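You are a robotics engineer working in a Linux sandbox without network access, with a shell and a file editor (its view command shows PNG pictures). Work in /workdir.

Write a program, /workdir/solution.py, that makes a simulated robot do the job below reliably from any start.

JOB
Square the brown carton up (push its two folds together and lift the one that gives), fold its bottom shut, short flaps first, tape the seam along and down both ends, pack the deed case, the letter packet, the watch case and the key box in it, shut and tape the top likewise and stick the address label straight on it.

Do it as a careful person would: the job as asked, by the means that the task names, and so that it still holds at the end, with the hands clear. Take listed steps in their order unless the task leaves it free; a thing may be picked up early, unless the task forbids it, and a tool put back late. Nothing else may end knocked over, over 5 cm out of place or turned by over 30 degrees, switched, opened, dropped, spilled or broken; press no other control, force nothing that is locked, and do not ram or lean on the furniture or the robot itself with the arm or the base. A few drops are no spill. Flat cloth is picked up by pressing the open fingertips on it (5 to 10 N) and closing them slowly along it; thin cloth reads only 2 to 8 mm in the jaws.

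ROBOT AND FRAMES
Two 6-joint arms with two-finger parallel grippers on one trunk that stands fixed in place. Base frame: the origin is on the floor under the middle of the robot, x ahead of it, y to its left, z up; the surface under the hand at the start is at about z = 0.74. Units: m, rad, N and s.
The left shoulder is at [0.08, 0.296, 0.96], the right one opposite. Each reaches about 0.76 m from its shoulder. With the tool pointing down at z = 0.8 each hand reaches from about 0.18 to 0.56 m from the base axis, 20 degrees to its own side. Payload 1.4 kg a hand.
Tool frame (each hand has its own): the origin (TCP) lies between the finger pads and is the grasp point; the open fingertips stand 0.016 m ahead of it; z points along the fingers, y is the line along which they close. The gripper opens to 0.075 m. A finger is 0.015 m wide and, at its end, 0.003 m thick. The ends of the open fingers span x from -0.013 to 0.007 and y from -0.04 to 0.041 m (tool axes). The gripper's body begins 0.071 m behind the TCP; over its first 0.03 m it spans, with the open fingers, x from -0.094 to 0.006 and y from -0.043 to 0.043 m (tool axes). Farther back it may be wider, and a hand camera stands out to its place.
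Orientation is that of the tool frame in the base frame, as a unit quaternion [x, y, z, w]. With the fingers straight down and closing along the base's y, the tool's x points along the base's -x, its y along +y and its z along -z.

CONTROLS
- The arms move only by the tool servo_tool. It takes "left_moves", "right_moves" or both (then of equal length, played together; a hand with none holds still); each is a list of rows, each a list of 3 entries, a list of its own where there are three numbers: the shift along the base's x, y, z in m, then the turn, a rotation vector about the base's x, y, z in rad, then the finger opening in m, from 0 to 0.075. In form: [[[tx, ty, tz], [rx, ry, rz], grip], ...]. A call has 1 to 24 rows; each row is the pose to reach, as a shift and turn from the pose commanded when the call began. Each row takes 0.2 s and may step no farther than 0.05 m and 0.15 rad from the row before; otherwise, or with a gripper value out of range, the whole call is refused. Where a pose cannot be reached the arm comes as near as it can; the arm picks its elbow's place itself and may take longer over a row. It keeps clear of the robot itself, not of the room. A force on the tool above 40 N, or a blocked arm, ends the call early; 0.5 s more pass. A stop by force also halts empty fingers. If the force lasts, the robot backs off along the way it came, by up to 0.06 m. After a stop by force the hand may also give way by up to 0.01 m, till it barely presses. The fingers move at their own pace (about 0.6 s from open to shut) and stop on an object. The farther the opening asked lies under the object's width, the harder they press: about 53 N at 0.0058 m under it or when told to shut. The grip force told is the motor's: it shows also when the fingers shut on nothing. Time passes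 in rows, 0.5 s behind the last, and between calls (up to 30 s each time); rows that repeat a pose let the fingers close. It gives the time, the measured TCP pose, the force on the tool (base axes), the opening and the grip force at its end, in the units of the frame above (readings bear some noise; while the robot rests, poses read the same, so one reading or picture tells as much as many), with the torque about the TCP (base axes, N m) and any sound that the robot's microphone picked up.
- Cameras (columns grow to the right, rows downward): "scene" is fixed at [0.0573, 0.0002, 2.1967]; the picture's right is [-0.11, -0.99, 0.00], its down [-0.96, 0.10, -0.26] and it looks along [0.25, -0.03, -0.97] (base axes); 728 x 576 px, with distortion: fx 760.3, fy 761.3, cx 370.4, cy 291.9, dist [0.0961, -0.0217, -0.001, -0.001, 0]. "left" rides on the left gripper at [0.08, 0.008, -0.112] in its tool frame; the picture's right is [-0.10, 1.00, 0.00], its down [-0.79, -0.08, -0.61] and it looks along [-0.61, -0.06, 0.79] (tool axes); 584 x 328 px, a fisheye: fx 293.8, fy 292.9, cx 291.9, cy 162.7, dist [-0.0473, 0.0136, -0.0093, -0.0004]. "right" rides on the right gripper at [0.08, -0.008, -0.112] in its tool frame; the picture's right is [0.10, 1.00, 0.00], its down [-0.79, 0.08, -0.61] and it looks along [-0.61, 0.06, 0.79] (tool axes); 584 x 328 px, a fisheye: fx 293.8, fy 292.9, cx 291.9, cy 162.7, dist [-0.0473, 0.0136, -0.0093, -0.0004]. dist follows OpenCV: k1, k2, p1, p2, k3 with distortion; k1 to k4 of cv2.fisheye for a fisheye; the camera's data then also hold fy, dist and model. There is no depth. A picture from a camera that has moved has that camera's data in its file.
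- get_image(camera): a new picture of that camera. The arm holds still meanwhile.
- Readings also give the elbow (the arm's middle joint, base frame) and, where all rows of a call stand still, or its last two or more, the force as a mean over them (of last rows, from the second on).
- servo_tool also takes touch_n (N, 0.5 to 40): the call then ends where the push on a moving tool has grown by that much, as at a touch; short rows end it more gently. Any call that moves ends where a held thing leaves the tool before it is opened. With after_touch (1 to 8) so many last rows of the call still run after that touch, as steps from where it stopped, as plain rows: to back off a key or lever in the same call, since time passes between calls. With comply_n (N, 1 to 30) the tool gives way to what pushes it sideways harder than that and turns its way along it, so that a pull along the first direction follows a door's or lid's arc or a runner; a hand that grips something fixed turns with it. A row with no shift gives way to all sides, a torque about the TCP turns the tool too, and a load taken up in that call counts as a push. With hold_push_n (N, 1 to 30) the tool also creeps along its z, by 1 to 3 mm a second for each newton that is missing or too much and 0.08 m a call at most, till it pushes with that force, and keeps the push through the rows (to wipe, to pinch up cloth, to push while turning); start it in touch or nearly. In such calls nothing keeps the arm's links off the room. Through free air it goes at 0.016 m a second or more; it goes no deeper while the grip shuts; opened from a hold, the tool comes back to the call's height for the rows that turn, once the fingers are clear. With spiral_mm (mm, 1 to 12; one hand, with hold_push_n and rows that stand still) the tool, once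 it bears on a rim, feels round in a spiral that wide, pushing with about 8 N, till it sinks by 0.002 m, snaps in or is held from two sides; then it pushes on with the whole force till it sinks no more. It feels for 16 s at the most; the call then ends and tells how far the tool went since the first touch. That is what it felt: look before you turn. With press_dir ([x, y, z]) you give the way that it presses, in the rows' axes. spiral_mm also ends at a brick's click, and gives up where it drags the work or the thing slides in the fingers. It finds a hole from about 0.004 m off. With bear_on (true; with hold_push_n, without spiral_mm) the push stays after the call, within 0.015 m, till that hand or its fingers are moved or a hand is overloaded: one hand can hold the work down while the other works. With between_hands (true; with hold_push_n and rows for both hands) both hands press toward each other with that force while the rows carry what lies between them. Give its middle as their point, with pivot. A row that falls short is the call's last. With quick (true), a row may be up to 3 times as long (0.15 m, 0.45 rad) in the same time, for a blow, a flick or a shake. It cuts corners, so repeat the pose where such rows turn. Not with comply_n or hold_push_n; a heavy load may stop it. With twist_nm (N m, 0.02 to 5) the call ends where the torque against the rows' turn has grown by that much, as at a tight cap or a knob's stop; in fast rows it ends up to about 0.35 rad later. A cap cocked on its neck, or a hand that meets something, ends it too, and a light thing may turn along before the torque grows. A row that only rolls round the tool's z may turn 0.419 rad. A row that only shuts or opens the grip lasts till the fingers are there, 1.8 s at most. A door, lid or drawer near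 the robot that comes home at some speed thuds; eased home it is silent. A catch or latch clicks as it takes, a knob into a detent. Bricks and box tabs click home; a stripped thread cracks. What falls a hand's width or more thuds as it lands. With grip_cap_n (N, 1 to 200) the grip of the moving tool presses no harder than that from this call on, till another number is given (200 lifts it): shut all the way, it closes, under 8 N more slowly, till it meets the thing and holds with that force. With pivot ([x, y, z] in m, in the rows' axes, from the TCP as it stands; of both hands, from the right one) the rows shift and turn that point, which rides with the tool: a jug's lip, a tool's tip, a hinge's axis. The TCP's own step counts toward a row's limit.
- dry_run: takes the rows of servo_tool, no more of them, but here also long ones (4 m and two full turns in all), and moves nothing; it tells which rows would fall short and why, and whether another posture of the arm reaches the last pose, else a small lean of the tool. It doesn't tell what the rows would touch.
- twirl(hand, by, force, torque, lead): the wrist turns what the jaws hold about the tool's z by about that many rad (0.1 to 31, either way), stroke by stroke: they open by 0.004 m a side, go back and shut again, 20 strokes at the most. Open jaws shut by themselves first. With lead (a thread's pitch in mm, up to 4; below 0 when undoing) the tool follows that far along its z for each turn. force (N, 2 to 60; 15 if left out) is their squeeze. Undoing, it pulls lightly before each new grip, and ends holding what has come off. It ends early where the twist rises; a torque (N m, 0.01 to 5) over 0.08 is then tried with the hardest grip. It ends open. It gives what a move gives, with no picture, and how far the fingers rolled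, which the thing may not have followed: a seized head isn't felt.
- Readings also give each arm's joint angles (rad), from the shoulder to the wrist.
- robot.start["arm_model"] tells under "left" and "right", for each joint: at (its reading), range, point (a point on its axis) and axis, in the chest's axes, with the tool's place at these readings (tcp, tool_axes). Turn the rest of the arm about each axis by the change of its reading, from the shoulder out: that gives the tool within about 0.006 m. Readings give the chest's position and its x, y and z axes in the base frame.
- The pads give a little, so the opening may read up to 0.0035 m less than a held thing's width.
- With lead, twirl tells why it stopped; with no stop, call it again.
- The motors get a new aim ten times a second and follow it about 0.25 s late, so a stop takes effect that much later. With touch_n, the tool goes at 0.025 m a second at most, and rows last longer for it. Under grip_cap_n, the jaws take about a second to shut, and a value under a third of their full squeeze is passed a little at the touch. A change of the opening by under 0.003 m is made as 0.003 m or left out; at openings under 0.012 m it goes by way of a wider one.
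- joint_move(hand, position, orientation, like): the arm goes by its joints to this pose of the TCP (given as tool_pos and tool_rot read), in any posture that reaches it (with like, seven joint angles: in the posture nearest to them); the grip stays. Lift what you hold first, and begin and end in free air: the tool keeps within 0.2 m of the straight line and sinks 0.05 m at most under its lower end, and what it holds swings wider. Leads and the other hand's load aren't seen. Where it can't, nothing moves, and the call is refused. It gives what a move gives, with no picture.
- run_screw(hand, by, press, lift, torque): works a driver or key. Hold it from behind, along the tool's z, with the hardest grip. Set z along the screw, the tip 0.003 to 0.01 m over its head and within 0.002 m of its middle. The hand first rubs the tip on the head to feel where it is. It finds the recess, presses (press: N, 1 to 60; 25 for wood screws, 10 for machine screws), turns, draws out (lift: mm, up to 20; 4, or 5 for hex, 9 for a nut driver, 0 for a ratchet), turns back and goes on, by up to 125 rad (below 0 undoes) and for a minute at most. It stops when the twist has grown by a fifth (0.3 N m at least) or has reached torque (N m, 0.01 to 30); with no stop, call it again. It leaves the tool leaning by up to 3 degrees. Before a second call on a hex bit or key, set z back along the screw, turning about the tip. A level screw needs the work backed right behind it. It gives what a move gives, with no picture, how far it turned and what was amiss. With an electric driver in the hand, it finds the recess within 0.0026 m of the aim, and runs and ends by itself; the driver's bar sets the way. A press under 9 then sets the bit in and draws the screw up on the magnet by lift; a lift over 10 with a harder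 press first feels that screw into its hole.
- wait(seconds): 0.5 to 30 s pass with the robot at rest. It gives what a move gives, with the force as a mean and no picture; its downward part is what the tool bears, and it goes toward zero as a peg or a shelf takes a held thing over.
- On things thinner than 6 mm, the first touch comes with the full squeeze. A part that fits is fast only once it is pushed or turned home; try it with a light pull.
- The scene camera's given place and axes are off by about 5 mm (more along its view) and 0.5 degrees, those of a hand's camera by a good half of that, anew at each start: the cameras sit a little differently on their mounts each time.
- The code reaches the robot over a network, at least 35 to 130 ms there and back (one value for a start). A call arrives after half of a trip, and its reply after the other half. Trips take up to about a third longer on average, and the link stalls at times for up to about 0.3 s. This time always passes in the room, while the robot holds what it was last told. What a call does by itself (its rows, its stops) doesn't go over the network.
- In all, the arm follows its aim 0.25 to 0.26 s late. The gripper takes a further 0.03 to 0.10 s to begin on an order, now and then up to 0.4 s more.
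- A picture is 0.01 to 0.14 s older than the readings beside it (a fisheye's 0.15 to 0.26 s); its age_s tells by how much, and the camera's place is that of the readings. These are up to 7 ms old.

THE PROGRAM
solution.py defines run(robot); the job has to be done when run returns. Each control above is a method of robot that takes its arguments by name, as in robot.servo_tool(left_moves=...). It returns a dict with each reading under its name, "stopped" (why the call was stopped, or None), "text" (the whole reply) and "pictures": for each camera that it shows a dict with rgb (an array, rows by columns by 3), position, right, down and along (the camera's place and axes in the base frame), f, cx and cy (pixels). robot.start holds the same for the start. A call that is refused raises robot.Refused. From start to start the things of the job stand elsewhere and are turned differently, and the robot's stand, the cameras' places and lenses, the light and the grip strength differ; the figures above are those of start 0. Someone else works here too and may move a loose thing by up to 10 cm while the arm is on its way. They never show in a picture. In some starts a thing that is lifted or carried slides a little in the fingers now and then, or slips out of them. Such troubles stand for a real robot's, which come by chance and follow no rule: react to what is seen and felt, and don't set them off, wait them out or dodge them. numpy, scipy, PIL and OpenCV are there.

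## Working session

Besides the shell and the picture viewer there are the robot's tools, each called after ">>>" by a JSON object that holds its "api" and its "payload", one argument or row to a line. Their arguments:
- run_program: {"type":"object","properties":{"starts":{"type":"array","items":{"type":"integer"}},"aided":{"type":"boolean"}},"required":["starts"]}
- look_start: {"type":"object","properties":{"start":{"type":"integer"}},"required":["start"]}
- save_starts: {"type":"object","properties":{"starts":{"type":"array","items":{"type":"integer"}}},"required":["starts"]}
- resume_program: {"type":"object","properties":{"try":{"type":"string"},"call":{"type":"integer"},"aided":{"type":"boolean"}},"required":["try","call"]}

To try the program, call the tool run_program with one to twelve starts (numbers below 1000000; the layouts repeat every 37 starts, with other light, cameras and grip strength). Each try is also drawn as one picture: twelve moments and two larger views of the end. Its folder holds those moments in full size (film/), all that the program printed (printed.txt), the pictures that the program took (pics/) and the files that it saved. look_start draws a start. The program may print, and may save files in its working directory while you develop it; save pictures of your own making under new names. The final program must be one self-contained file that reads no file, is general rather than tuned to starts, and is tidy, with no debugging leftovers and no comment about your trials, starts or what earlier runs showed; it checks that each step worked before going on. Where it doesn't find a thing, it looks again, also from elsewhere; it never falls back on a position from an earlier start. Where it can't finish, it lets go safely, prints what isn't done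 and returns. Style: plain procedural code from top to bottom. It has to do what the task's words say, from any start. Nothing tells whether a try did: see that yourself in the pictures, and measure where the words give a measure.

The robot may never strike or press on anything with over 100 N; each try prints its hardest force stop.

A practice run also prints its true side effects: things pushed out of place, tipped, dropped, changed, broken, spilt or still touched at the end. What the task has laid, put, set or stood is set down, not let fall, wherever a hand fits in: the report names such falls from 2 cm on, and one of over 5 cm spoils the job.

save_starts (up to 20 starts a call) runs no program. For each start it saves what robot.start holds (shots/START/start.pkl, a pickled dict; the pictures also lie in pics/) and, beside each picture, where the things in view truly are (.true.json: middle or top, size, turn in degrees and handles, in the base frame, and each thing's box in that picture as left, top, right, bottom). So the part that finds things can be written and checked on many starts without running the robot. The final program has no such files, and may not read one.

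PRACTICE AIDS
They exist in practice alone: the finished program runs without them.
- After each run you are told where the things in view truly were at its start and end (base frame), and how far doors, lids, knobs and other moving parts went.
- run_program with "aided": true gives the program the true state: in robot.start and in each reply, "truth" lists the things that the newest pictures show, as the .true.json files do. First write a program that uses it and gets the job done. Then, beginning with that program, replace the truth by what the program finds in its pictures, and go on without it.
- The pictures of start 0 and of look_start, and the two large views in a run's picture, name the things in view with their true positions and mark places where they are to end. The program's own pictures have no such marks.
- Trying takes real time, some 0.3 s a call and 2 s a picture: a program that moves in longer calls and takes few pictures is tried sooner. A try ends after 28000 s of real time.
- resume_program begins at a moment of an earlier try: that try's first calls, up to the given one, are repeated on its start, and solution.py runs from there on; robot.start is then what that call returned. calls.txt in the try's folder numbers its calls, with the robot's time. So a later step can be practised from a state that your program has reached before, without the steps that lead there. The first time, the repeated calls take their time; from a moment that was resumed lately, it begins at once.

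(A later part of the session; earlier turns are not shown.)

View /workdir/v/a.png

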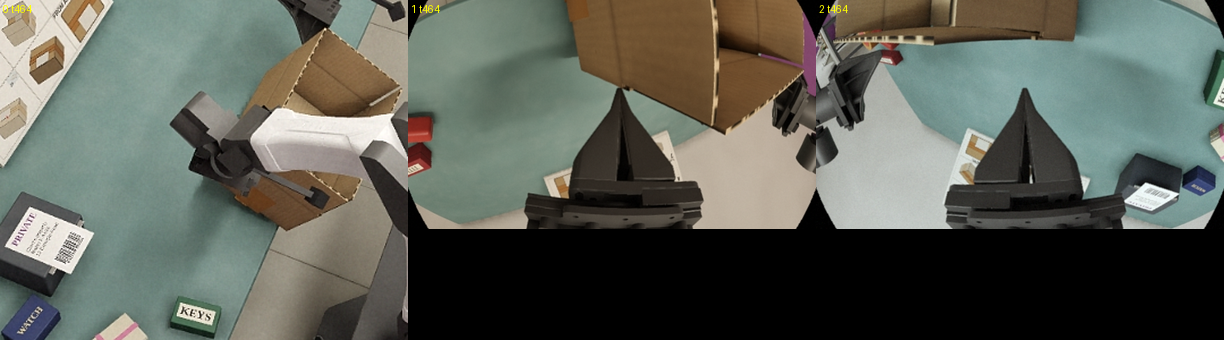

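```bash
cd /workdir && ls dev dev/src && wc -l dev/src/*.py && cat dev/src/a_core.py
```

```text
dev:
__pycache__
aim.py
armgap.py
body.py
calfit.py
calglob.py
calglob2.py
cam.py
ck
ck.py
dv.py
ed.py
endck.py
fake.py
g_tape_with_left_camera.txt
gmap.py
gunfit.py
gunik.py
gunpath.py
kin.py
layouts.py
lg.sh
lib.py
margins.py
orient.py
pl.sh
plan.py
plans.py
reach.py
seq_clamp.py
sheet.py
show.py
solo.sh
src
t1.py
t2.py
t3.py
t4.py
t5.py
t6.py
tr_strip.py
tr_tip.py
vs.py
w.sh
ways.py
whole.py
world.py
worlds.pkl

dev/src:
a_core.py
b_route.py
c_see.py
d_things.py
e_carton.py
f_flaps.py
g_tape.py
h_goods.py
i_label.py
j_run.py
   306 dev/src/a_core.py
   132 dev/src/b_route.py
   208 dev/src/c_see.py
   388 dev/src/d_things.py
   186 dev/src/e_carton.py
   169 dev/src/f_flaps.py
   285 dev/src/g_tape.py
   230 dev/src/h_goods.py
    96 dev/src/i_label.py
   122 dev/src/j_run.py
  2122 total
"""Squares up the brown carton, tapes its bottom, packs it, tapes its top and labels it."""
import itertools
import re
from functools import partial

import cv2
import numpy as np
from scipy.spatial.transform import Rotation
from scipy.stats import siegelslopes

HANDS = ("left", "right")
SIDE = {"left": 1, "right": -1}
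X, Y, Z = np.eye(3)
DOWN = np.diag([-1.0, 1.0, -1.0])
TABLE = 0.74
OPEN = 0.075
TIP = np.array([-0.003, 0.0, 0.016])
GRIPPY = 0.67  # Fingertips that lean farther from upright than this find little hold.

JOINT_LOW = np.array([-2.583, -1.536, 0.35, -1.536, 0.035, -2.059])
JOINT_HIGH = np.array([3.019, 2.059, 3.054, 1.536, 3.107, 2.059])
STIFFNESS = np.array([290.0, 290.0, 290.0, 12.0, 13.5, 10.0])
MOUNTING_PLATE = (np.array([0.05, 0.0, 0.861]), np.eye(3), np.array([0.121, 0.425, 0.031]))

STATE = {}
ARM = {}
THINGS = {}


class Trouble(Exception):
    """A step did not work."""


class Slip(Trouble):
    """A thing has left the fingers."""


# ---------------------------------------------------------------- geometry

def unit(v):
    v = np.asarray(v, float)
    return v / np.linalg.norm(v, axis=-1, keepdims=True)


def rot(vector):
    return cv2.Rodrigues(np.asarray(vector, float))[0]


def rotvec(matrix):
    return Rotation.from_matrix(matrix).as_rotvec()


def yawed(angle):
    return rot([0, 0, angle])


def wrap(angle, period=2 * np.pi):
    return (angle + period / 2) % period - period / 2


def axes_from(z, x):
    """Axes with this z, and with x as near to the given one as may be."""
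    z = unit(z)
    x = unit(x - z * np.dot(x, z))
    return np.column_stack([x, np.cross(z, x), z])


def apart(one, other):
    """How much two spots (x, y, turn) differ, in metres."""
    return np.linalg.norm((one - other) * [1, 1, 0.15])


def box_corners(half):
    return np.array([[i, j, k] for i in (-1, 1) for j in (-1, 1) for k in (-1, 1)]) * half


def box_gap(centres, radii, box):
    """How far some balls stay from a box (middle, axes, half sizes)."""
    out = np.abs((centres - box[0]) @ box[1]) - box[2]
    return (np.linalg.norm(np.maximum(out, 0), axis=1) + np.minimum(out.max(1), 0) - radii).min()


# ---------------------------------------------------------------- the arms' build

def chain(hand, q):
    """Tool position, tool axes, and a point on and the axis of each joint."""
    s = SIDE[hand]
    axes = np.array([[0, 0, -s], Y, Y, Y, [-s, 0, 0], Y], float)
    links = np.array([[0.06, 0.3 * s, 0.92], [0.02, 0, 0.04], [0, 0, 0.264], [-0.06, 0, 0.245], [0, 0, 0.074],
                      [0, 0, 0]])
    place, turn, points = np.zeros(3), np.eye(3), np.zeros((6, 3))
    for i in range(6):
        place = points[i] = place + turn @ links[i]
        turn = turn @ rot(axes[i] * q[i])
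        axes[i] = turn @ axes[i]
    return place + turn @ [0.044, -0.1663 * s, 0], turn @ [[1, 0, 0], [0, 0, -s], [0, s, 0]], points, axes


def joints_for(hand, pose, leeway=0.0):
    """The joint angles that give a tool pose; None where it is too far off."""
    s = SIDE[hand]
    wrist = pose[0] - pose[1] @ [0.044, 0, 0.1663] - [0.06, 0.3 * s, 0.96]
    swing = np.arctan2(wrist[1], wrist[0])
    local = yawed(-swing) @ pose[1]
    pitch = np.arctan2(local[0, 2], local[2, 2]) % (2 * np.pi)
    out = np.hypot(wrist[0], wrist[1]) - 0.02 - 0.074 * np.sin(pitch)
    up = wrist[2] - 0.074 * np.cos(pitch)
    upper, lower = 0.264, np.hypot(0.06, 0.245)
    cosine = (out ** 2 + up ** 2 - upper ** 2 - lower ** 2) / (2 * upper * lower)
    if abs(cosine) > 1 + leeway:
        return None
    bend = np.arccos(np.clip(cosine, -1, 1))
    shoulder = np.arctan2(out, up) - np.arctan2(lower * np.sin(bend), upper + lower * cosine)
    elbow = bend + np.arctan2(0.06, 0.245)
    return np.array([-s * swing, shoulder, elbow, wrap(pitch - shoulder - elbow),
                     np.arccos(np.clip(-s * local[1, 2], -1, 1)), np.arctan2(-s * local[1, 0], local[1, 1])])


def reach_margin(hand, pose):
    """How many radians the joints stay from their ends."""
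    q = joints_for(hand, pose)
    return -1.0 if q is None else min((q - JOINT_LOW).min(), (JOINT_HIGH - q).min())


def heading_of(hand, point):
    """The direction from an arm's foot to a point."""
    return np.arctan2(point[1] - 0.3 * SIDE[hand], point[0] - 0.06)


def hand_balls(opening):
    """Balls (x, y, z, radius) round fingers, gripper and camera; the first six are the fingers' ends."""
    half = opening / 2
    finger = [(-0.003, half + 0.002, 0.009, 0.007), (-0.008, half + 0.004, -0.008, 0.012),
              (-0.018, half + 0.006, -0.028, 0.018), (-0.012, half + 0.01, -0.055, 0.018),
              (-0.044, half + 0.01, -0.052, 0.02), (-0.076, half + 0.01, -0.058, 0.018),
              (-0.012, 0.025, -0.086, 0.022), (-0.044, 0.025, -0.086, 0.022), (-0.076, 0.025, -0.086, 0.022)]
    balls = [(x, s * y, z, r) for x, y, z, r in finger for s in (-1, 1)]
    balls += [(-0.044, 0, z, 0.034) for z in (-0.115, -0.14, -0.166)]
    return np.array(balls + [(0.04, 0, -0.115, 0.018), (0.085, 0, -0.122, 0.03)])


def arm_balls(hand, pose, opening):
    """Centres and radii of balls round the hand, what it holds, the wrist and the arm."""
    balls = np.vstack([hand_balls(opening), ARM[hand]["held balls"]])
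    centres, radii = pose[0] + balls[:, :3] @ pose[1].T, balls[:, 3]
    q = joints_for(hand, pose)
    if q is None:
        return centres, radii
    _, _, points, axes = chain(hand, q)
    motor = points[4] + np.outer([0.03, 0.068], axes[4] * SIDE[hand])
    links = [np.linspace(points[1], points[2], 5)[1:4], np.linspace(points[2], points[3], 6)]
    return np.vstack([centres, motor, *links]), np.r_[radii, 0.04, 0.04, [0.045] * 3, 0.05, [0.04] * 4, 0.045]


def arms_gap(one, other):
    return (np.linalg.norm(one[0][:, None] - other[0], axis=2) - one[1][:, None] - other[1]).min()


def joint_torques(hand, q, loads):
    """What outer forces (point in the tool's frame, force) do at the joints."""
    place, turn, points, axes = chain(hand, q)
    return sum(((axes * np.cross(place + turn @ at - points, force)).sum(1) for at, force in loads), np.zeros(6))


# ---------------------------------------------------------------- moving
# A pose is (position, axes) or (position, axes, push): where the tool truly is to be, and with
# what force it is to bear on the work there. The soft joints are commanded beyond it to match.

def read_joints(hand):
    return np.array(STATE["reply"][hand + "_joint angles"])[[0, 1, 3, 4, 5, 6]]


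def read_pose(hand):
    reply = STATE["reply"]
    return np.array(reply[hand + "_tool_pos"], float), Rotation.from_quat(reply[hand + "_tool_rot"]).as_matrix()


def true_pose(hand):
    place, turn, _, _ = chain(hand, read_joints(hand) + ARM[hand]["offset"])
    return place + ARM[hand]["shift"], turn


def opening_of(hand):
    return STATE["reply"][hand + "_gripper_width"]


def begin(robot):
    STATE.update({"robot": robot, "reply": robot.start, "table": {}, "table edges": np.array([[0.15, -0.85], [1.1, 0.85]])})
    STATE["scene eye"] = np.array(robot.get_image(camera="scene")["pictures"]["scene"]["position"])
    THINGS.clear()
    for hand in HANDS:
        ARM[hand] = {"sent": read_pose(hand), "aim": read_pose(hand), "opening": min(OPEN, opening_of(hand)),
                     "offset": np.zeros(6), "shift": np.zeros(3), "mount": np.zeros(6), "felt": 0.0}
        carry_nothing(hand)


def carry_nothing(hand):
    ARM[hand].update({"good": None, "weight": [], "point": TIP, "held balls": np.zeros((0, 4))})


def command_for(hand, pose):
    arm = ARM[hand]
    q = joints_for(hand, (pose[0] - arm["shift"], pose[1]), 0.15)
    if q is None:
        raise Trouble("a place is out of the %s arm's reach" % hand)
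    loads = arm["weight"] + [(arm["point"], -np.asarray(push, float)) for push in pose[2:]]
    q = q - arm["offset"] - joint_torques(hand, q, loads) / STIFFNESS
    return chain(hand, np.clip(q, JOINT_LOW + 0.01, JOINT_HIGH - 0.01))[:2]


def between(a, b, count):
    """Poses in even steps from a (left out) to b."""
    turn = rotvec(b[1] @ a[1].T)
    pushes = [np.asarray(pose[2], float) if len(pose) > 2 else np.zeros(3) for pose in (a, b)]
    return [(a[0] + (b[0] - a[0]) * t, rot(turn * t) @ a[1], pushes[0] + (pushes[1] - pushes[0]) * t)
            for t in np.arange(1, count + 1) / count]


def steps_between(a, b, step, turn):
    return max(1, int(np.ceil(max(np.linalg.norm(b[0] - a[0]) / step, np.linalg.norm(rotvec(b[1] @ a[1].T)) / turn))))


def send(rows, options):
    """One call of the servo with rows (position, axes, opening). Tells how many of them are done."""
    moves, count = {}, len(next(iter(rows.values())))
    for hand in rows:
        place, axes = ARM[hand]["sent"]
        moves[hand + "_moves"] = [[(row[0] - place).tolist(), rotvec(row[1] @ axes.T).tolist(), float(row[2])] for row in rows[hand]]
    reply = STATE["reply"] = STATE["robot"].servo_tool(**moves, **options)
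    STATE["tape heard"] = STATE.get("tape heard") or "heard: rip" in reply["text"]
    short = [hand for hand in rows if re.search(r"%s hand out of reach.*\b%d\b[ :]" % (hand, count), reply["text"])]
    stop = re.search(r"row (\d+) \((left|right)", reply["stopped"] or "")
    count = int(stop[1]) if stop else count
    for hand in rows:
        ARM[hand].update(sent=rows[hand][count - 1][:2], opening=rows[hand][count - 1][2], aim=true_pose(hand))
    for hand in HANDS if reply["stopped"] else short:
        ARM[hand]["sent"] = read_pose(hand)
    if stop and "left the tool" in reply["stopped"]:
        if ARM[stop[2]]["opening"] < 0.002:
            raise Slip("a thing has slipped out of the %s hand" % stop[2])
        return count - 1
    if reply["stopped"] or short:
        raise Trouble(reply["stopped"] or "the %s arm fell short" % short[0])
    return count


def play(paths, jaws=(), **options):
    """Runs lists of poses, one list a hand, side by side, while the jaws named go evenly to new openings."""
    rows, last = {hand: [] for hand in paths}, {hand: ARM[hand]["sent"] for hand in paths}
    for i in range(max(map(len, paths.values()))):
        ahead = {hand: command_for(hand, path[min(i, len(path) - 1)]) for hand, path in paths.items()}
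        count = max(steps_between(last[hand], ahead[hand], 0.048, 0.147) for hand in paths)
        for hand in paths:
            rows[hand] += between(last[hand], ahead[hand], count)
        last = ahead
    for hand, poses in rows.items():
        openings = np.linspace(ARM[hand]["opening"], dict(jaws).get(hand, ARM[hand]["opening"]), len(poses) + 1)[1:]
        rows[hand] = [(*pose[:2], opening) for pose, opening in zip(poses, openings)]
    while any(rows.values()):
        lead = max(steps_between(ARM[hand]["sent"], rest[0], 0.0481, 0.1471) for hand, rest in rows.items())
        rows = {hand: [(*pose[:2], rest[0][2]) for pose in between(ARM[hand]["sent"], rest[0][:2], lead)] + rest[1:]
                for hand, rest in rows.items()}
        total = max(map(len, rows.values()))
        done = send({hand: rest[:int(np.ceil(total / np.ceil(total / 24)))] for hand, rest in rows.items()}, options)
        rows = {hand: rest[done:] for hand, rest in rows.items()}
    for hand, path in paths.items():
        ARM[hand]["aim"] = path[-1]


def lines(ways, step, turn):
    paths, last = {hand: [] for hand in ways}, {hand: ARM[hand]["aim"] for hand in ways}
    for i in range(max(map(len, ways.values()))):
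        ahead = {hand: way[min(i, len(way) - 1)] for hand, way in ways.items()}
        count = max(steps_between(last[hand], ahead[hand], step, turn) for hand in ways)
        for hand in ways:
            paths[hand] += between(last[hand], ahead[hand], count)
        last = ahead
    return paths


def move(ways, step=0.03, turn=0.12, **options):
    """Goes in straight lines through the given poses, the hands in step."""
    play(lines(ways, step, turn), **options)


def together(poses):
    return {hand: [both[hand] for both in poses] for hand in poses[0]}


def shifted(pose, by, push=(0, 0, 0)):
    return pose[0] + by, pose[1], np.asarray(push, float)


def tip_pose(point, axes, push=(0, 0, 0)):
    """The tool pose that has the fingertips at a point."""
    return point - axes @ TIP, axes, np.asarray(push, float)


def set_opening(hands, opening, **options):
    for hand in hands:
        ARM[hand]["opening"] = opening
    play({hand: [ARM[hand]["aim"]] for hand in hands}, **options)


def pause(seconds=0.5):
    STATE["reply"] = STATE["robot"].wait(seconds=seconds)
```

```bash
cd /workdir && cat dev/src/b_route.py dev/src/j_run.py
```

```text
# ---------------------------------------------------------------- finding a free way

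def other_hand(hand):
    return HANDS[1 - HANDS.index(hand)]


def gaps(hand, pose, beside=None, ignore=(), opening=None):
    """How far the arm stays from the table, the robot, the other arm (its balls) and each known thing."""
    centres, radii = balls = arm_balls(hand, pose, ARM[hand]["opening"] if opening is None else opening)
    found = [(centres[:, 2] - radii).min() - TABLE, box_gap(centres, radii, MOUNTING_PLATE) - 0.005]
    found += [box_gap(centres, radii, box) for name, thing in THINGS.items() if name not in ignore
              for box in thing["boxes"]]
    return np.array(found + ([arms_gap(balls, beside) - 0.01] if beside else []))


def room(hand, poses, opening, ignore=("carton",)):
    """How freely the arm takes some poses: the least of its gaps and of its joints' margins."""
    least = min(0.12 * reach_margin(hand, pose) for pose in poses)
    if least < 0.005:
        return least - 0.1
    for pose in poses:
        found = gaps(hand, pose, None, ignore, opening)
        least = min(least, found[1:].min(), 3 * found[0] + 0.025)
    return least


def balls_now(hand):
    return arm_balls(hand, ARM[hand]["aim"], ARM[hand]["opening"])


def swing(hand, a, b, pace):
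    """Poses along which the joints go evenly from one set of angles to another."""
    coarse = [chain(hand, q)[:2] for q in np.linspace(a, b, 7)]
    count = sum(steps_between(p, r, 0.004 * pace, 0.0135 * pace) for p, r in zip(coarse, coarse[1:]))
    return [chain(hand, q)[:2] for q in np.linspace(a, b, count // 10 + 2)[1:]]


def route(hand, goal, beside, pace):
    """A way that keeps clear of everything, through up to two halts; None if there is none."""
    start = ARM[hand]["aim"]
    first, last = joints_for(hand, start), joints_for(hand, goal)
    if last is None or arms_gap(arm_balls(hand, goal, ARM[hand]["opening"]), beside) < 0.005:
        return None
    needed = np.minimum(np.minimum(gaps(hand, start, beside), gaps(hand, goal, beside)) - 0.003, 0.022)
    random = np.random.default_rng(0)
    ways = [[]]
    for spread in np.linspace(0.15, 0.9, 150):
        shares = np.sort(random.uniform(0, 1, random.integers(1, 3)))
        halts = [first + (last - first) * t + random.normal(0, spread, 6) * [0.6, 0.6, 0.6, 1, 1, 1] - [0, 0.2, 0.1, 0, 0, 0]
                 for t in shares]
        ways.append([np.clip(q, JOINT_LOW + 0.15, JOINT_HIGH - 0.15) for q in halts])
    ways = sorted(([first, *halts, last] for halts in ways), key=lambda w: np.linalg.norm(np.diff(w, axis=0), axis=1).sum())
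    for way in ways:
        path = [pose for a, b in zip(way, way[1:]) for pose in swing(hand, a, b, pace)]
        if all((gaps(hand, pose, beside) >= needed).all() and reach_margin(hand, pose) > -0.02 for pose in path):
            return path
    return None


def travel(goals, pace=1.0):
    """Takes hands through free air to poses: at once where that is safe, else one after the other."""
    for order in (list(goals), list(goals)[::-1]):
        balls, paths = {hand: balls_now(hand) for hand in HANDS}, {}
        for hand in order:
            paths[hand] = route(hand, goals[hand], balls[other_hand(hand)], pace)
            balls[hand] = arm_balls(hand, goals[hand], ARM[hand]["opening"])
        if all(paths.values()):
            break
    else:
        raise Trouble("there is no free way for the arm")
    at_once = len(paths) == 2 and all(
        arms_gap(*(arm_balls(hand, path[min(i, len(path) - 1)], OPEN) for hand, path in paths.items())) > 0.03
        for i in range(max(map(len, paths.values()))))
    for group in [paths] if at_once else [{hand: path} for hand, path in paths.items()]:
        play(group)


def park_pose(hand):
    """The pose beside the robot in which an arm hides least of the table from the scene camera."""
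    eye = STATE["scene eye"]
    sights = unit(np.array(list(itertools.product((0.25, 0.35, 0.45, 0.55), np.arange(-0.4, 0.41, 0.1), [TABLE]))) - eye)

    def hidden(pose):
        centres, radii = arm_balls(hand, pose, OPEN)
        return (np.linalg.norm(np.cross(sights[:, None], centres - eye), axis=2) < radii).any(1).sum() // 3

    return min((chain(hand, [-1.2, *bends, 1.57, 0])[:2] for bends in ((-0.25, 1.9, 1.2), (1.0, 0.9, 0.3))), key=hidden)


def park(hands=HANDS):
    travel({hand: park_pose(hand) for hand in hands})


def feel_table(poses):
    """Lowers hands to poses in which the fingertips should just touch the table, and on till they do.
    Notes for each how much higher than thought the table is."""
    heights, depth = {hand: np.inf for hand in poses}, -0.006
    while heights:
        if depth > 0.02:
            raise Trouble("the table is not to be felt")
        move({hand: [shifted(poses[hand], -depth * Z)] * 2 for hand in heights}, 0.008)
        for hand, before in list(heights.items()):
            place, axes = true_pose(hand)
            heights[hand] = (place + axes @ TIP - poses[hand][0] - poses[hand][1] @ TIP)[2]
            if before - heights[hand] < 0.001:
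                ARM[hand]["felt"] += heights.pop(hand)
        depth += 0.004


def withdraw(hands):
    """Takes empty hands off the work, back along their fingers."""
    for hand in hands:
        if len(ARM[hand]["held balls"]) and opening_of(hand) > 0.012:
            continue
        carry_nothing(hand)
        pose = ARM[hand]["aim"] = true_pose(hand)
        set_opening([hand], min(OPEN, opening_of(hand) + 0.02), grip_cap_n=200)
        ends = [shifted(pose, length * unit(0.5 * Z - pose[1] @ Z)) for length in (0.1, 0.06, 0.03)]
        for end in [end for end in ends if reach_margin(hand, end) > 0 and gaps(hand, end)[1] > 0][:1]:
            move({hand: [end]}, 0.015)


def persist(step, *arguments, free=HANDS, tries=4):
    """Runs a step, and after a trouble runs it again from its beginning."""
    for _ in range(tries - 1):
        try:
            return step(*arguments)
        except Trouble:
            withdraw(free)
    return step(*arguments)


# ---------------------------------------------------------------- the job

def area(spot, x, y):
    """A low box on the table, between two x and two y about a spot."""
    return box_round(np.array([x, y, (0, 0.06)]).T, spot)


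def plan_work():
    """Chooses where the carton is opened and where it is to stand, and the room that is kept free for that."""
    start, edge = spot_of("carton"), STATE["table edges"][0, 0]
    STATE["turning x"] = min([0.455] + [0.25 + box_gap(np.array([[0.4, 0, TABLE]]), 0, thing["boxes"][0])
                                        for name, thing in THINGS.items() if name == "poster"])
    for y in np.arange(np.clip(start[1], 0, 0.08), -0.11, -0.01):
        flat = np.array([np.clip(start[0], 0.42, STATE["turning x"] - 0.005), y, 0])
        balls = arm_balls("left", folds_held(flat, 0, np.pi / 2)["left"], 0), (placed(FLAT, flat), 0.02)
        if min(box_gap(*some, box) for some in balls for box in THINGS["feeder"]["boxes"]) > 0.025:
            break
    for x, y in ((0.405, 0), (0.395, -0.015), (0.385, -0.03)):
        work = np.array([np.clip(edge + 0.09, x, 0.43 + y), y, 0])
        if min(box_gap(placed(tube(0.1), work), 0, box) for box in THINGS["feeder"]["boxes"]) > 0.04:
            break
    kept = [box_round(FLAT, spot) for spot in np.linspace(start, flat, 4)[1:]]
    kept += [area(flat, (-0.12, 0.1), (-0.39, 0.17)), area(work, (-0.14, 0.19), (-0.2, 0.2))]
    STATE.update({"opening spot": flat, "work spot": work, "kept free": kept})


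def gun_stand(movable):
    """Where the gun is best laid, turned so that it can be taken in the grip for taping, if some goods can be moved."""
    _, grip = carrying_choice(spot_of("gun"))
    loose = ["gun", "carton", *movable]

    def score(spot):
        free = min(within_table(placed(ROLL.mean(0), spot)) - 0.025, within_table(placed(ROLLER, spot)) + 0.01,
                   clearance("gun", spot, STATE["kept free"] + boxes_but("gun", *movable)) + 0.01)
        if free < 0:
            return free - 1
        free = min(0.022, free, gun_room(spot, grip, loose), gun_room(spot, gun_grip(*TAPING_GRIP), loose))
        inside = min(0.15, within_table(placed(ROLL.mean(0), spot)))
        return free + 0.15 * inside - 0.012 * any(in_guns_way(name, spot) for name in movable)

    turns = np.r_[0.4:1.9:0.15, -2.4:-1.3:0.15]
    return max(np.array(list(itertools.product(np.arange(0.25, 0.56, 0.025), np.arange(-0.36, -0.7, -0.025), turns))), key=score)


def gun_areas(spot):
    """The room that the lying gun and the hand on it need."""
    return [area(spot, (-0.02, 0.155), (-0.065, 0.065)), area(spot, (-0.155, 0), (-0.06, 0.03))]


def in_guns_way(name, spot):
    return clearance(name, spot_of(name), gun_areas(spot)) < 0.012


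def make_room():
    """Moves the gun, and those goods that are in the way or would be behind the carton, to the sides."""
    plan_work()
    stand = STATE["gun's stand"] = gun_stand(GOODS)
    waiting = [name for name in GOODS if clearance(name, spot_of(name), STATE["kept free"] + gun_areas(stand)) < 0.012
               or spot_of(name)[0] > 0.4 + 0.6 * abs(spot_of(name)[1])]
    for name in waiting * 2:
        if name in waiting and persist(put_aside, name):
            waiting.remove(name)
    if any(in_guns_way(name, stand) for name in waiting):
        STATE["gun's stand"] = gun_stand([])
    persist(move_gun, STATE["gun's stand"], tries=6)


def return_gun():
    """Puts the gun back where it lay at first; the carton is slid aside if it stands in the way."""
    home, start, body = STATE["gun's home"], spot_of("carton"), tube(BOTH_ENDS_SHUT)
    centres, radii = balls_of("gun", home)

    def score(spot):
        feeder = min(box_gap(placed(body * [1, t, 0.3], spot), 0, box) for t in (0.5, 1) for box in THINGS["feeder"]["boxes"])
        return min(0.03, box_gap(centres, radii, box_round(body, spot)) - 0.025, feeder) - 0.02 * apart(spot, start)

    spots = [start] + [np.array([x, y, start[2]]) for x in (STATE["work spot"][0], max(0.36, STATE["table edges"][0, 0] + 0.09))
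                       for y in np.arange(start[1], 0.24, 0.02)]
    persist(turn_to, max(spots, key=score), BOTH_ENDS_SHUT)
    park()
    persist(move_gun, home, tries=6)
    park()


def look_round():
    persist(survey)
    persist(calibrate, tries=3)
    persist(survey)


def give_up():
    """Sets down what the hands hold and takes them out of the way, as far as that can be done."""
    for step in (lambda: withdraw(HANDS), lay_goods_down, lay_gun_down, park):
        try:
            step()
        except (Trouble, STATE["robot"].Refused) as trouble:
            print("While letting go: %s." % trouble)


def run(robot):
    begin(robot)
    steps = [("find the things", look_round),
             ("make room", make_room),
             ("square the carton up", lambda: persist(square_up, tries=6)),
             ("fold the bottom shut", lambda: shut(ONE_END_SHUT)),
             ("tape the bottom", lambda: tape_seam(ONE_END_SHUT)),
             ("turn the carton over", turn_over),
             ("pack the goods", pack),
             ("fold the top shut", shut_top),
             ("tape the top", lambda: tape_seam(BOTH_ENDS_SHUT)),
             ("stick the label on", stick_label),
             ("put the tape gun back", return_gun)]
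    for done, (_, step) in enumerate(steps):
        try:
            step()
        except (Trouble, robot.Refused) as trouble:
            give_up()
            print("Stopped because %s. Not done: %s." % (trouble, ", ".join(name for name, _ in steps[done:])))
            return
    print("The carton is packed, taped and labelled.")
```

```bash
cd /workdir && cat dev/src/c_see.py
```

```text
# ---------------------------------------------------------------- pictures
# Colours are (log red/green, log blue/green, log green), each less the table top's.

COLOURS = {
    "table": lambda r, b, v: (np.hypot(r, b) < 0.08) & (v > -1.1),
    "card": lambda r, b, v: (r > 0.24) & (r < 0.62) & (b < -0.15) & (b > -0.52) & (b < 0.25 - r),
    "tape": lambda r, b, v: (r > 0.36) & (r < 0.95) & (b < -0.52),
    "red": lambda r, b, v: (r > 0.72) & (b < -0.06) & (b > -0.35),
    "wine": lambda r, b, v: (r > 0.6) & (b > -0.06) & (b < 0.11),
    "pink": lambda r, b, v: (r > 0.36) & (b > 0.06) & (b > 0.3 * r - 0.07) & (b < 0.7 * r) & (v > -0.6),
    "blue": lambda r, b, v: (b > 0.28) & (r < 0.25) & (r > -0.15) & (v < -0.2),
    "green": lambda r, b, v: (r < -0.04) & (b < -0.1) & (r + b < -0.2),
    "white": lambda r, b, v: (r > 0.13) & (r < 0.36) & (abs(b) < 0.14) & (v > 0.15),
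    "dark": lambda r, b, v: (r > 0.1) & (r < 0.3) & (b > -0.05) & (b < 0.2) & (v < -0.25),
}


def pixel_rays(picture):
    """The direction of every pixel in the camera's axes."""
    rows, columns = np.indices(picture["rgb"].shape[:2])
    x, y = (columns - picture["cx"]) / picture["f"], (rows - picture["cy"]) / picture["fy"]
    k = picture["dist"]
    if picture["model"] == "fisheye":
        angle = radius = np.hypot(x, y) + 1e-9
        for _ in range(10):
            angle = radius / np.polyval([*k[3::-1], 1], angle ** 2)
        return np.dstack([np.sin(angle) * x / radius, np.sin(angle) * y / radius, np.cos(angle)])
    a, b = x, y
    for _ in range(10):
        r2 = a * a + b * b
        scale = np.polyval([k[4], k[1], k[0], 1], r2)
        a, b = ((x - 2 * k[2] * a * b - k[3] * (r2 + 2 * a * a)) / scale,
                (y - k[2] * (r2 + 2 * b * b) - 2 * k[3] * a * b) / scale)
    return unit(np.dstack([a, b, np.ones_like(a)]))


def camera_pose(view, errors=None):
    """Where a picture was truly taken from, given the errors of the arm and of the camera's mount."""
    place, axes = view["given"]
    if view["camera"] == "scene":
        mount = STATE.get("scene mount", np.zeros(6)) if errors is None else errors
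        return place + mount[:3], rot(mount[3:]) @ axes
    arm = ARM[view["camera"]]
    offset, shift, mount = (arm["offset"], arm["shift"], arm["mount"]) if errors is None else np.split(errors, [6, 9])
    read, true = view["tool"], chain(view["camera"], view["joints"] + offset)
    return (true[0] + shift + true[1] @ (read[1].T @ (place - read[0]) + mount[:3]),
            true[1] @ rot(mount[3:]) @ read[1].T @ axes)


def on_level(view, rays, height):
    """Where rays meet a level plane; far away if they don't."""
    place, axes = camera_pose(view)
    rays = rays @ axes.T
    return place + rays * ((height - place[2]) / np.minimum(rays[..., 2:], -1e-3))


def view_of(camera, picture):
    if ("rays", camera) not in STATE:
        STATE["rays", camera] = pixel_rays(picture)
    view = {"camera": camera, "rays": STATE["rays", camera], "f": picture["f"],
            "given": (np.array(picture["position"], float),
                      np.column_stack([picture[name] for name in ("right", "down", "along")]))}
    if camera in HANDS:
        view.update(joints=read_joints(camera), tool=chain(camera, read_joints(camera))[:2])
    logs = np.log(cv2.GaussianBlur(picture["rgb"].astype(np.float32), (0, 0), 0.7) + 6)
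    colour = np.dstack([logs[..., 0] - logs[..., 1], logs[..., 2] - logs[..., 1], logs[..., 1]])
    ground = on_level(view, view["rays"][::3, ::3], TABLE)
    sample = colour[::3, ::3][(abs(ground[..., 0] - 0.5) < 0.2) & (abs(ground[..., 1]) < 0.65)]
    sample = sample[sample[:, 2] > 3.8]
    known = STATE["table"].get(camera)
    if known is None:
        known = np.median(sample[abs(sample[:, 0] - np.percentile(sample[:, 0], 10)) < 0.05], axis=0)
    sample = sample[np.hypot(*(sample[:, :2] - known[:2]).T) < 0.06]
    if len(sample) > 400:
        known = np.r_[np.median(sample[:, :2], axis=0), np.percentile(sample[:, 2], 65)]
    STATE["table"][camera] = known
    view["colour"] = colour - known.astype(np.float32)
    return view


def look(camera):
    return view_of(camera, STATE["robot"].get_image(camera=camera)["pictures"][camera])


def mask_of(view, *names):
    return np.any([COLOURS[name](*view["colour"].transpose(2, 0, 1)) for name in names], axis=0)


def grown(mask, pixels):
    kernel = cv2.getStructuringElement(cv2.MORPH_ELLIPSE, (2 * abs(pixels) + 1,) * 2)
    return (cv2.dilate if pixels > 0 else cv2.erode)(mask.astype(np.uint8), kernel) > 0


def share_of(view, colour, middle, axes, half):
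    """How much of the bare or covered card in a rectangle has a colour."""
    place, turn = camera_pose(view)
    eye, rays = (place - middle) @ axes, view["rays"] @ (turn.T @ axes)
    length = -eye[2] / (rays[..., 2:] + 1e-9)
    inside = (abs(eye[:2] + rays[..., :2] * length) < half).all(-1) & (length[..., 0] > 0)
    return mask_of(view, colour)[inside].sum() / max(mask_of(view, colour, "card")[inside].sum(), 0.3 * inside.sum(), 1)


def within_table(points):
    """How far points lie inside the table's edges."""
    low, high = STATE["table edges"]
    return np.minimum(points[..., :2] - low, high - points[..., :2]).min(-1)


def blobs(view, mask, height, join=2, overhang=0.01):
    """The patches of a mask that lie over the table, largest first: (area, points at that height, mask)."""
    ground = on_level(view, view["rays"], height)
    mask = mask & (within_table(ground) > -overhang)
    area = abs(np.cross(np.gradient(ground, axis=0), np.gradient(ground, axis=1))[..., 2])
    count, labels = cv2.connectedComponents(grown(mask, join).astype(np.uint8))
    areas = np.bincount(labels[mask], area[mask], count)
    patches = [(areas[i], mask & (labels == i)) for i in np.argsort(-areas)[:6] if i and areas[i] > 5e-5]
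    return [(size, ground[patch], patch) for size, patch in patches]


def outline(view, inside, outside=None, level=0.13, measure=None):
    """Rays along the border between two masks, placed between the pixels by the colour's change."""
    outside = mask_of(view, "table") if outside is None else outside
    measure = (np.hypot(view["colour"][..., 0], view["colour"][..., 1]) if measure is None else measure) - level
    border = grown(inside, 3) & grown(outside, 3)
    found = []
    for down, right in ((1, 0), (0, 1)):
        height, width = border.shape[0] - down, border.shape[1] - right
        a, b = measure[:height, :width], measure[down:, right:]
        at = border[:height, :width] & border[down:, right:] & (a * b < 0)
        share = (a[at] / (a[at] - b[at]))[:, None]
        found.append(view["rays"][:height, :width][at] * (1 - share) + view["rays"][down:, right:][at] * share)
    found = unit(np.vstack(found))
    return found[::len(found) // 500 + 1]


def rim_edges(rays, corners):
    """For each ray, the two corners (in camera axes) of the nearest edge of a convex body's outline."""
    first, second = np.nonzero(~np.eye(len(corners), dtype=bool))
    normals = unit(np.cross(corners[first], corners[second]) + 1e-15)
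    rim = np.flatnonzero((normals @ corners.T).max(1) < 1e-9)
    nearest = rim[(rays @ normals[rim].T).argmax(1)]
    return first[nearest], second[nearest]


def fit_outlines(outlines, model, start, spread, tolerances=(16, 8, 4, 2, 1.2, 1.2)):
    """Adjusts numbers till convex bodies match outlines (view, rays). model(numbers) gives for each outline
    the camera's pose and the body's corners. Returns the numbers, each outline's misses in pixels
    and how unsure each number is."""
    def seen(numbers):
        return [(corners - pose[0]) @ pose[1] for pose, corners in model(numbers)]

    def misses(numbers, edges):
        return [view["f"] * (rays * unit(np.cross(corners[i], corners[j]))).sum(1)
                for (view, rays), corners, (i, j) in zip(outlines, seen(numbers), edges)]

    numbers, spread = np.array(start, float), np.asarray(spread, float)
    for tolerance in np.repeat(tolerances, 2):
        edges = [rim_edges(rays, corners) for (_, rays), corners in zip(outlines, seen(numbers))]
        miss = np.concatenate(misses(numbers, edges))
        slopes = np.column_stack([(np.concatenate(misses(numbers + 1e-5 * e, edges)) - miss) * 1e5
                                  for e in np.eye(len(numbers))])
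        weighted = slopes.T * (0.1 / (tolerance ** 2 + miss ** 2) / (1 + (miss / tolerance / 2) ** 2))
        doubt = np.linalg.inv(weighted @ slopes + np.diag(spread ** -2))
        numbers = numbers - doubt @ (weighted @ miss + (numbers - start) / spread ** 2)
    edges = [rim_edges(rays, corners) for (_, rays), corners in zip(outlines, seen(numbers))]
    return numbers, misses(numbers, edges), np.sqrt(doubt.diagonal())


def placed(corners, spot):
    """A body's corners when it stands on the table at a spot (x, y, turn)."""
    return corners @ yawed(spot[2]).T + [spot[0], spot[1], TABLE]


def fit_on_table(outlines, bodies, starts, spread=(0.05, 0.05, 0.6)):
    """The best spot of a thing, one body an outline, and the share of the outlines that it explains."""
    cameras = [camera_pose(view) for view, _ in outlines]
    fits = [fit_outlines(outlines, lambda spot: [(c, placed(b, spot)) for c, b in zip(cameras, bodies)], start, spread)
            for start in starts]
    return max(((spot, (abs(np.concatenate(miss)) < 1.5).mean()) for spot, miss, _ in fits), key=lambda fit: fit[1])


def viewing_pose(hand, eyes, target, twist=0.0, raised=0.2):
    """A free pose with the hand's camera at one of the eyes and the target clear of the fingers, or None."""
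    s = SIDE[hand]
    mount = axes_from([-0.61, -0.06 * s, 0.79], np.array([-0.1 * s, 1, 0]))
    beside = balls_now(other_hand(hand))
    for eye in np.array(eyes, float):
        choices = []
        for roll in np.arange(0, 2 * np.pi, 0.15):
            axes = axes_from(target - eye, unit([0.3, 0.5, 0.1])) @ yawed(roll) @ rot([-raised, 0, 0]) @ mount.T
            pose = (eye - axes @ [0.08, 0.008 * s, -0.112], axes)
            if reach_margin(hand, pose) > 0.12:
                choices.append((abs(joints_for(hand, pose)[5] - twist), roll, pose))
        for _, _, pose in sorted(choices):
            if gaps(hand, pose, beside, opening=OPEN).min() > 0.025:
                return pose
    return None


def look_from(hand, eyes, target, **options):
    pose = viewing_pose(hand, eyes, np.asarray(target, float), **options)
    if pose is None:
        return None
    travel({hand: pose})
    pause()
    return look(hand)
```

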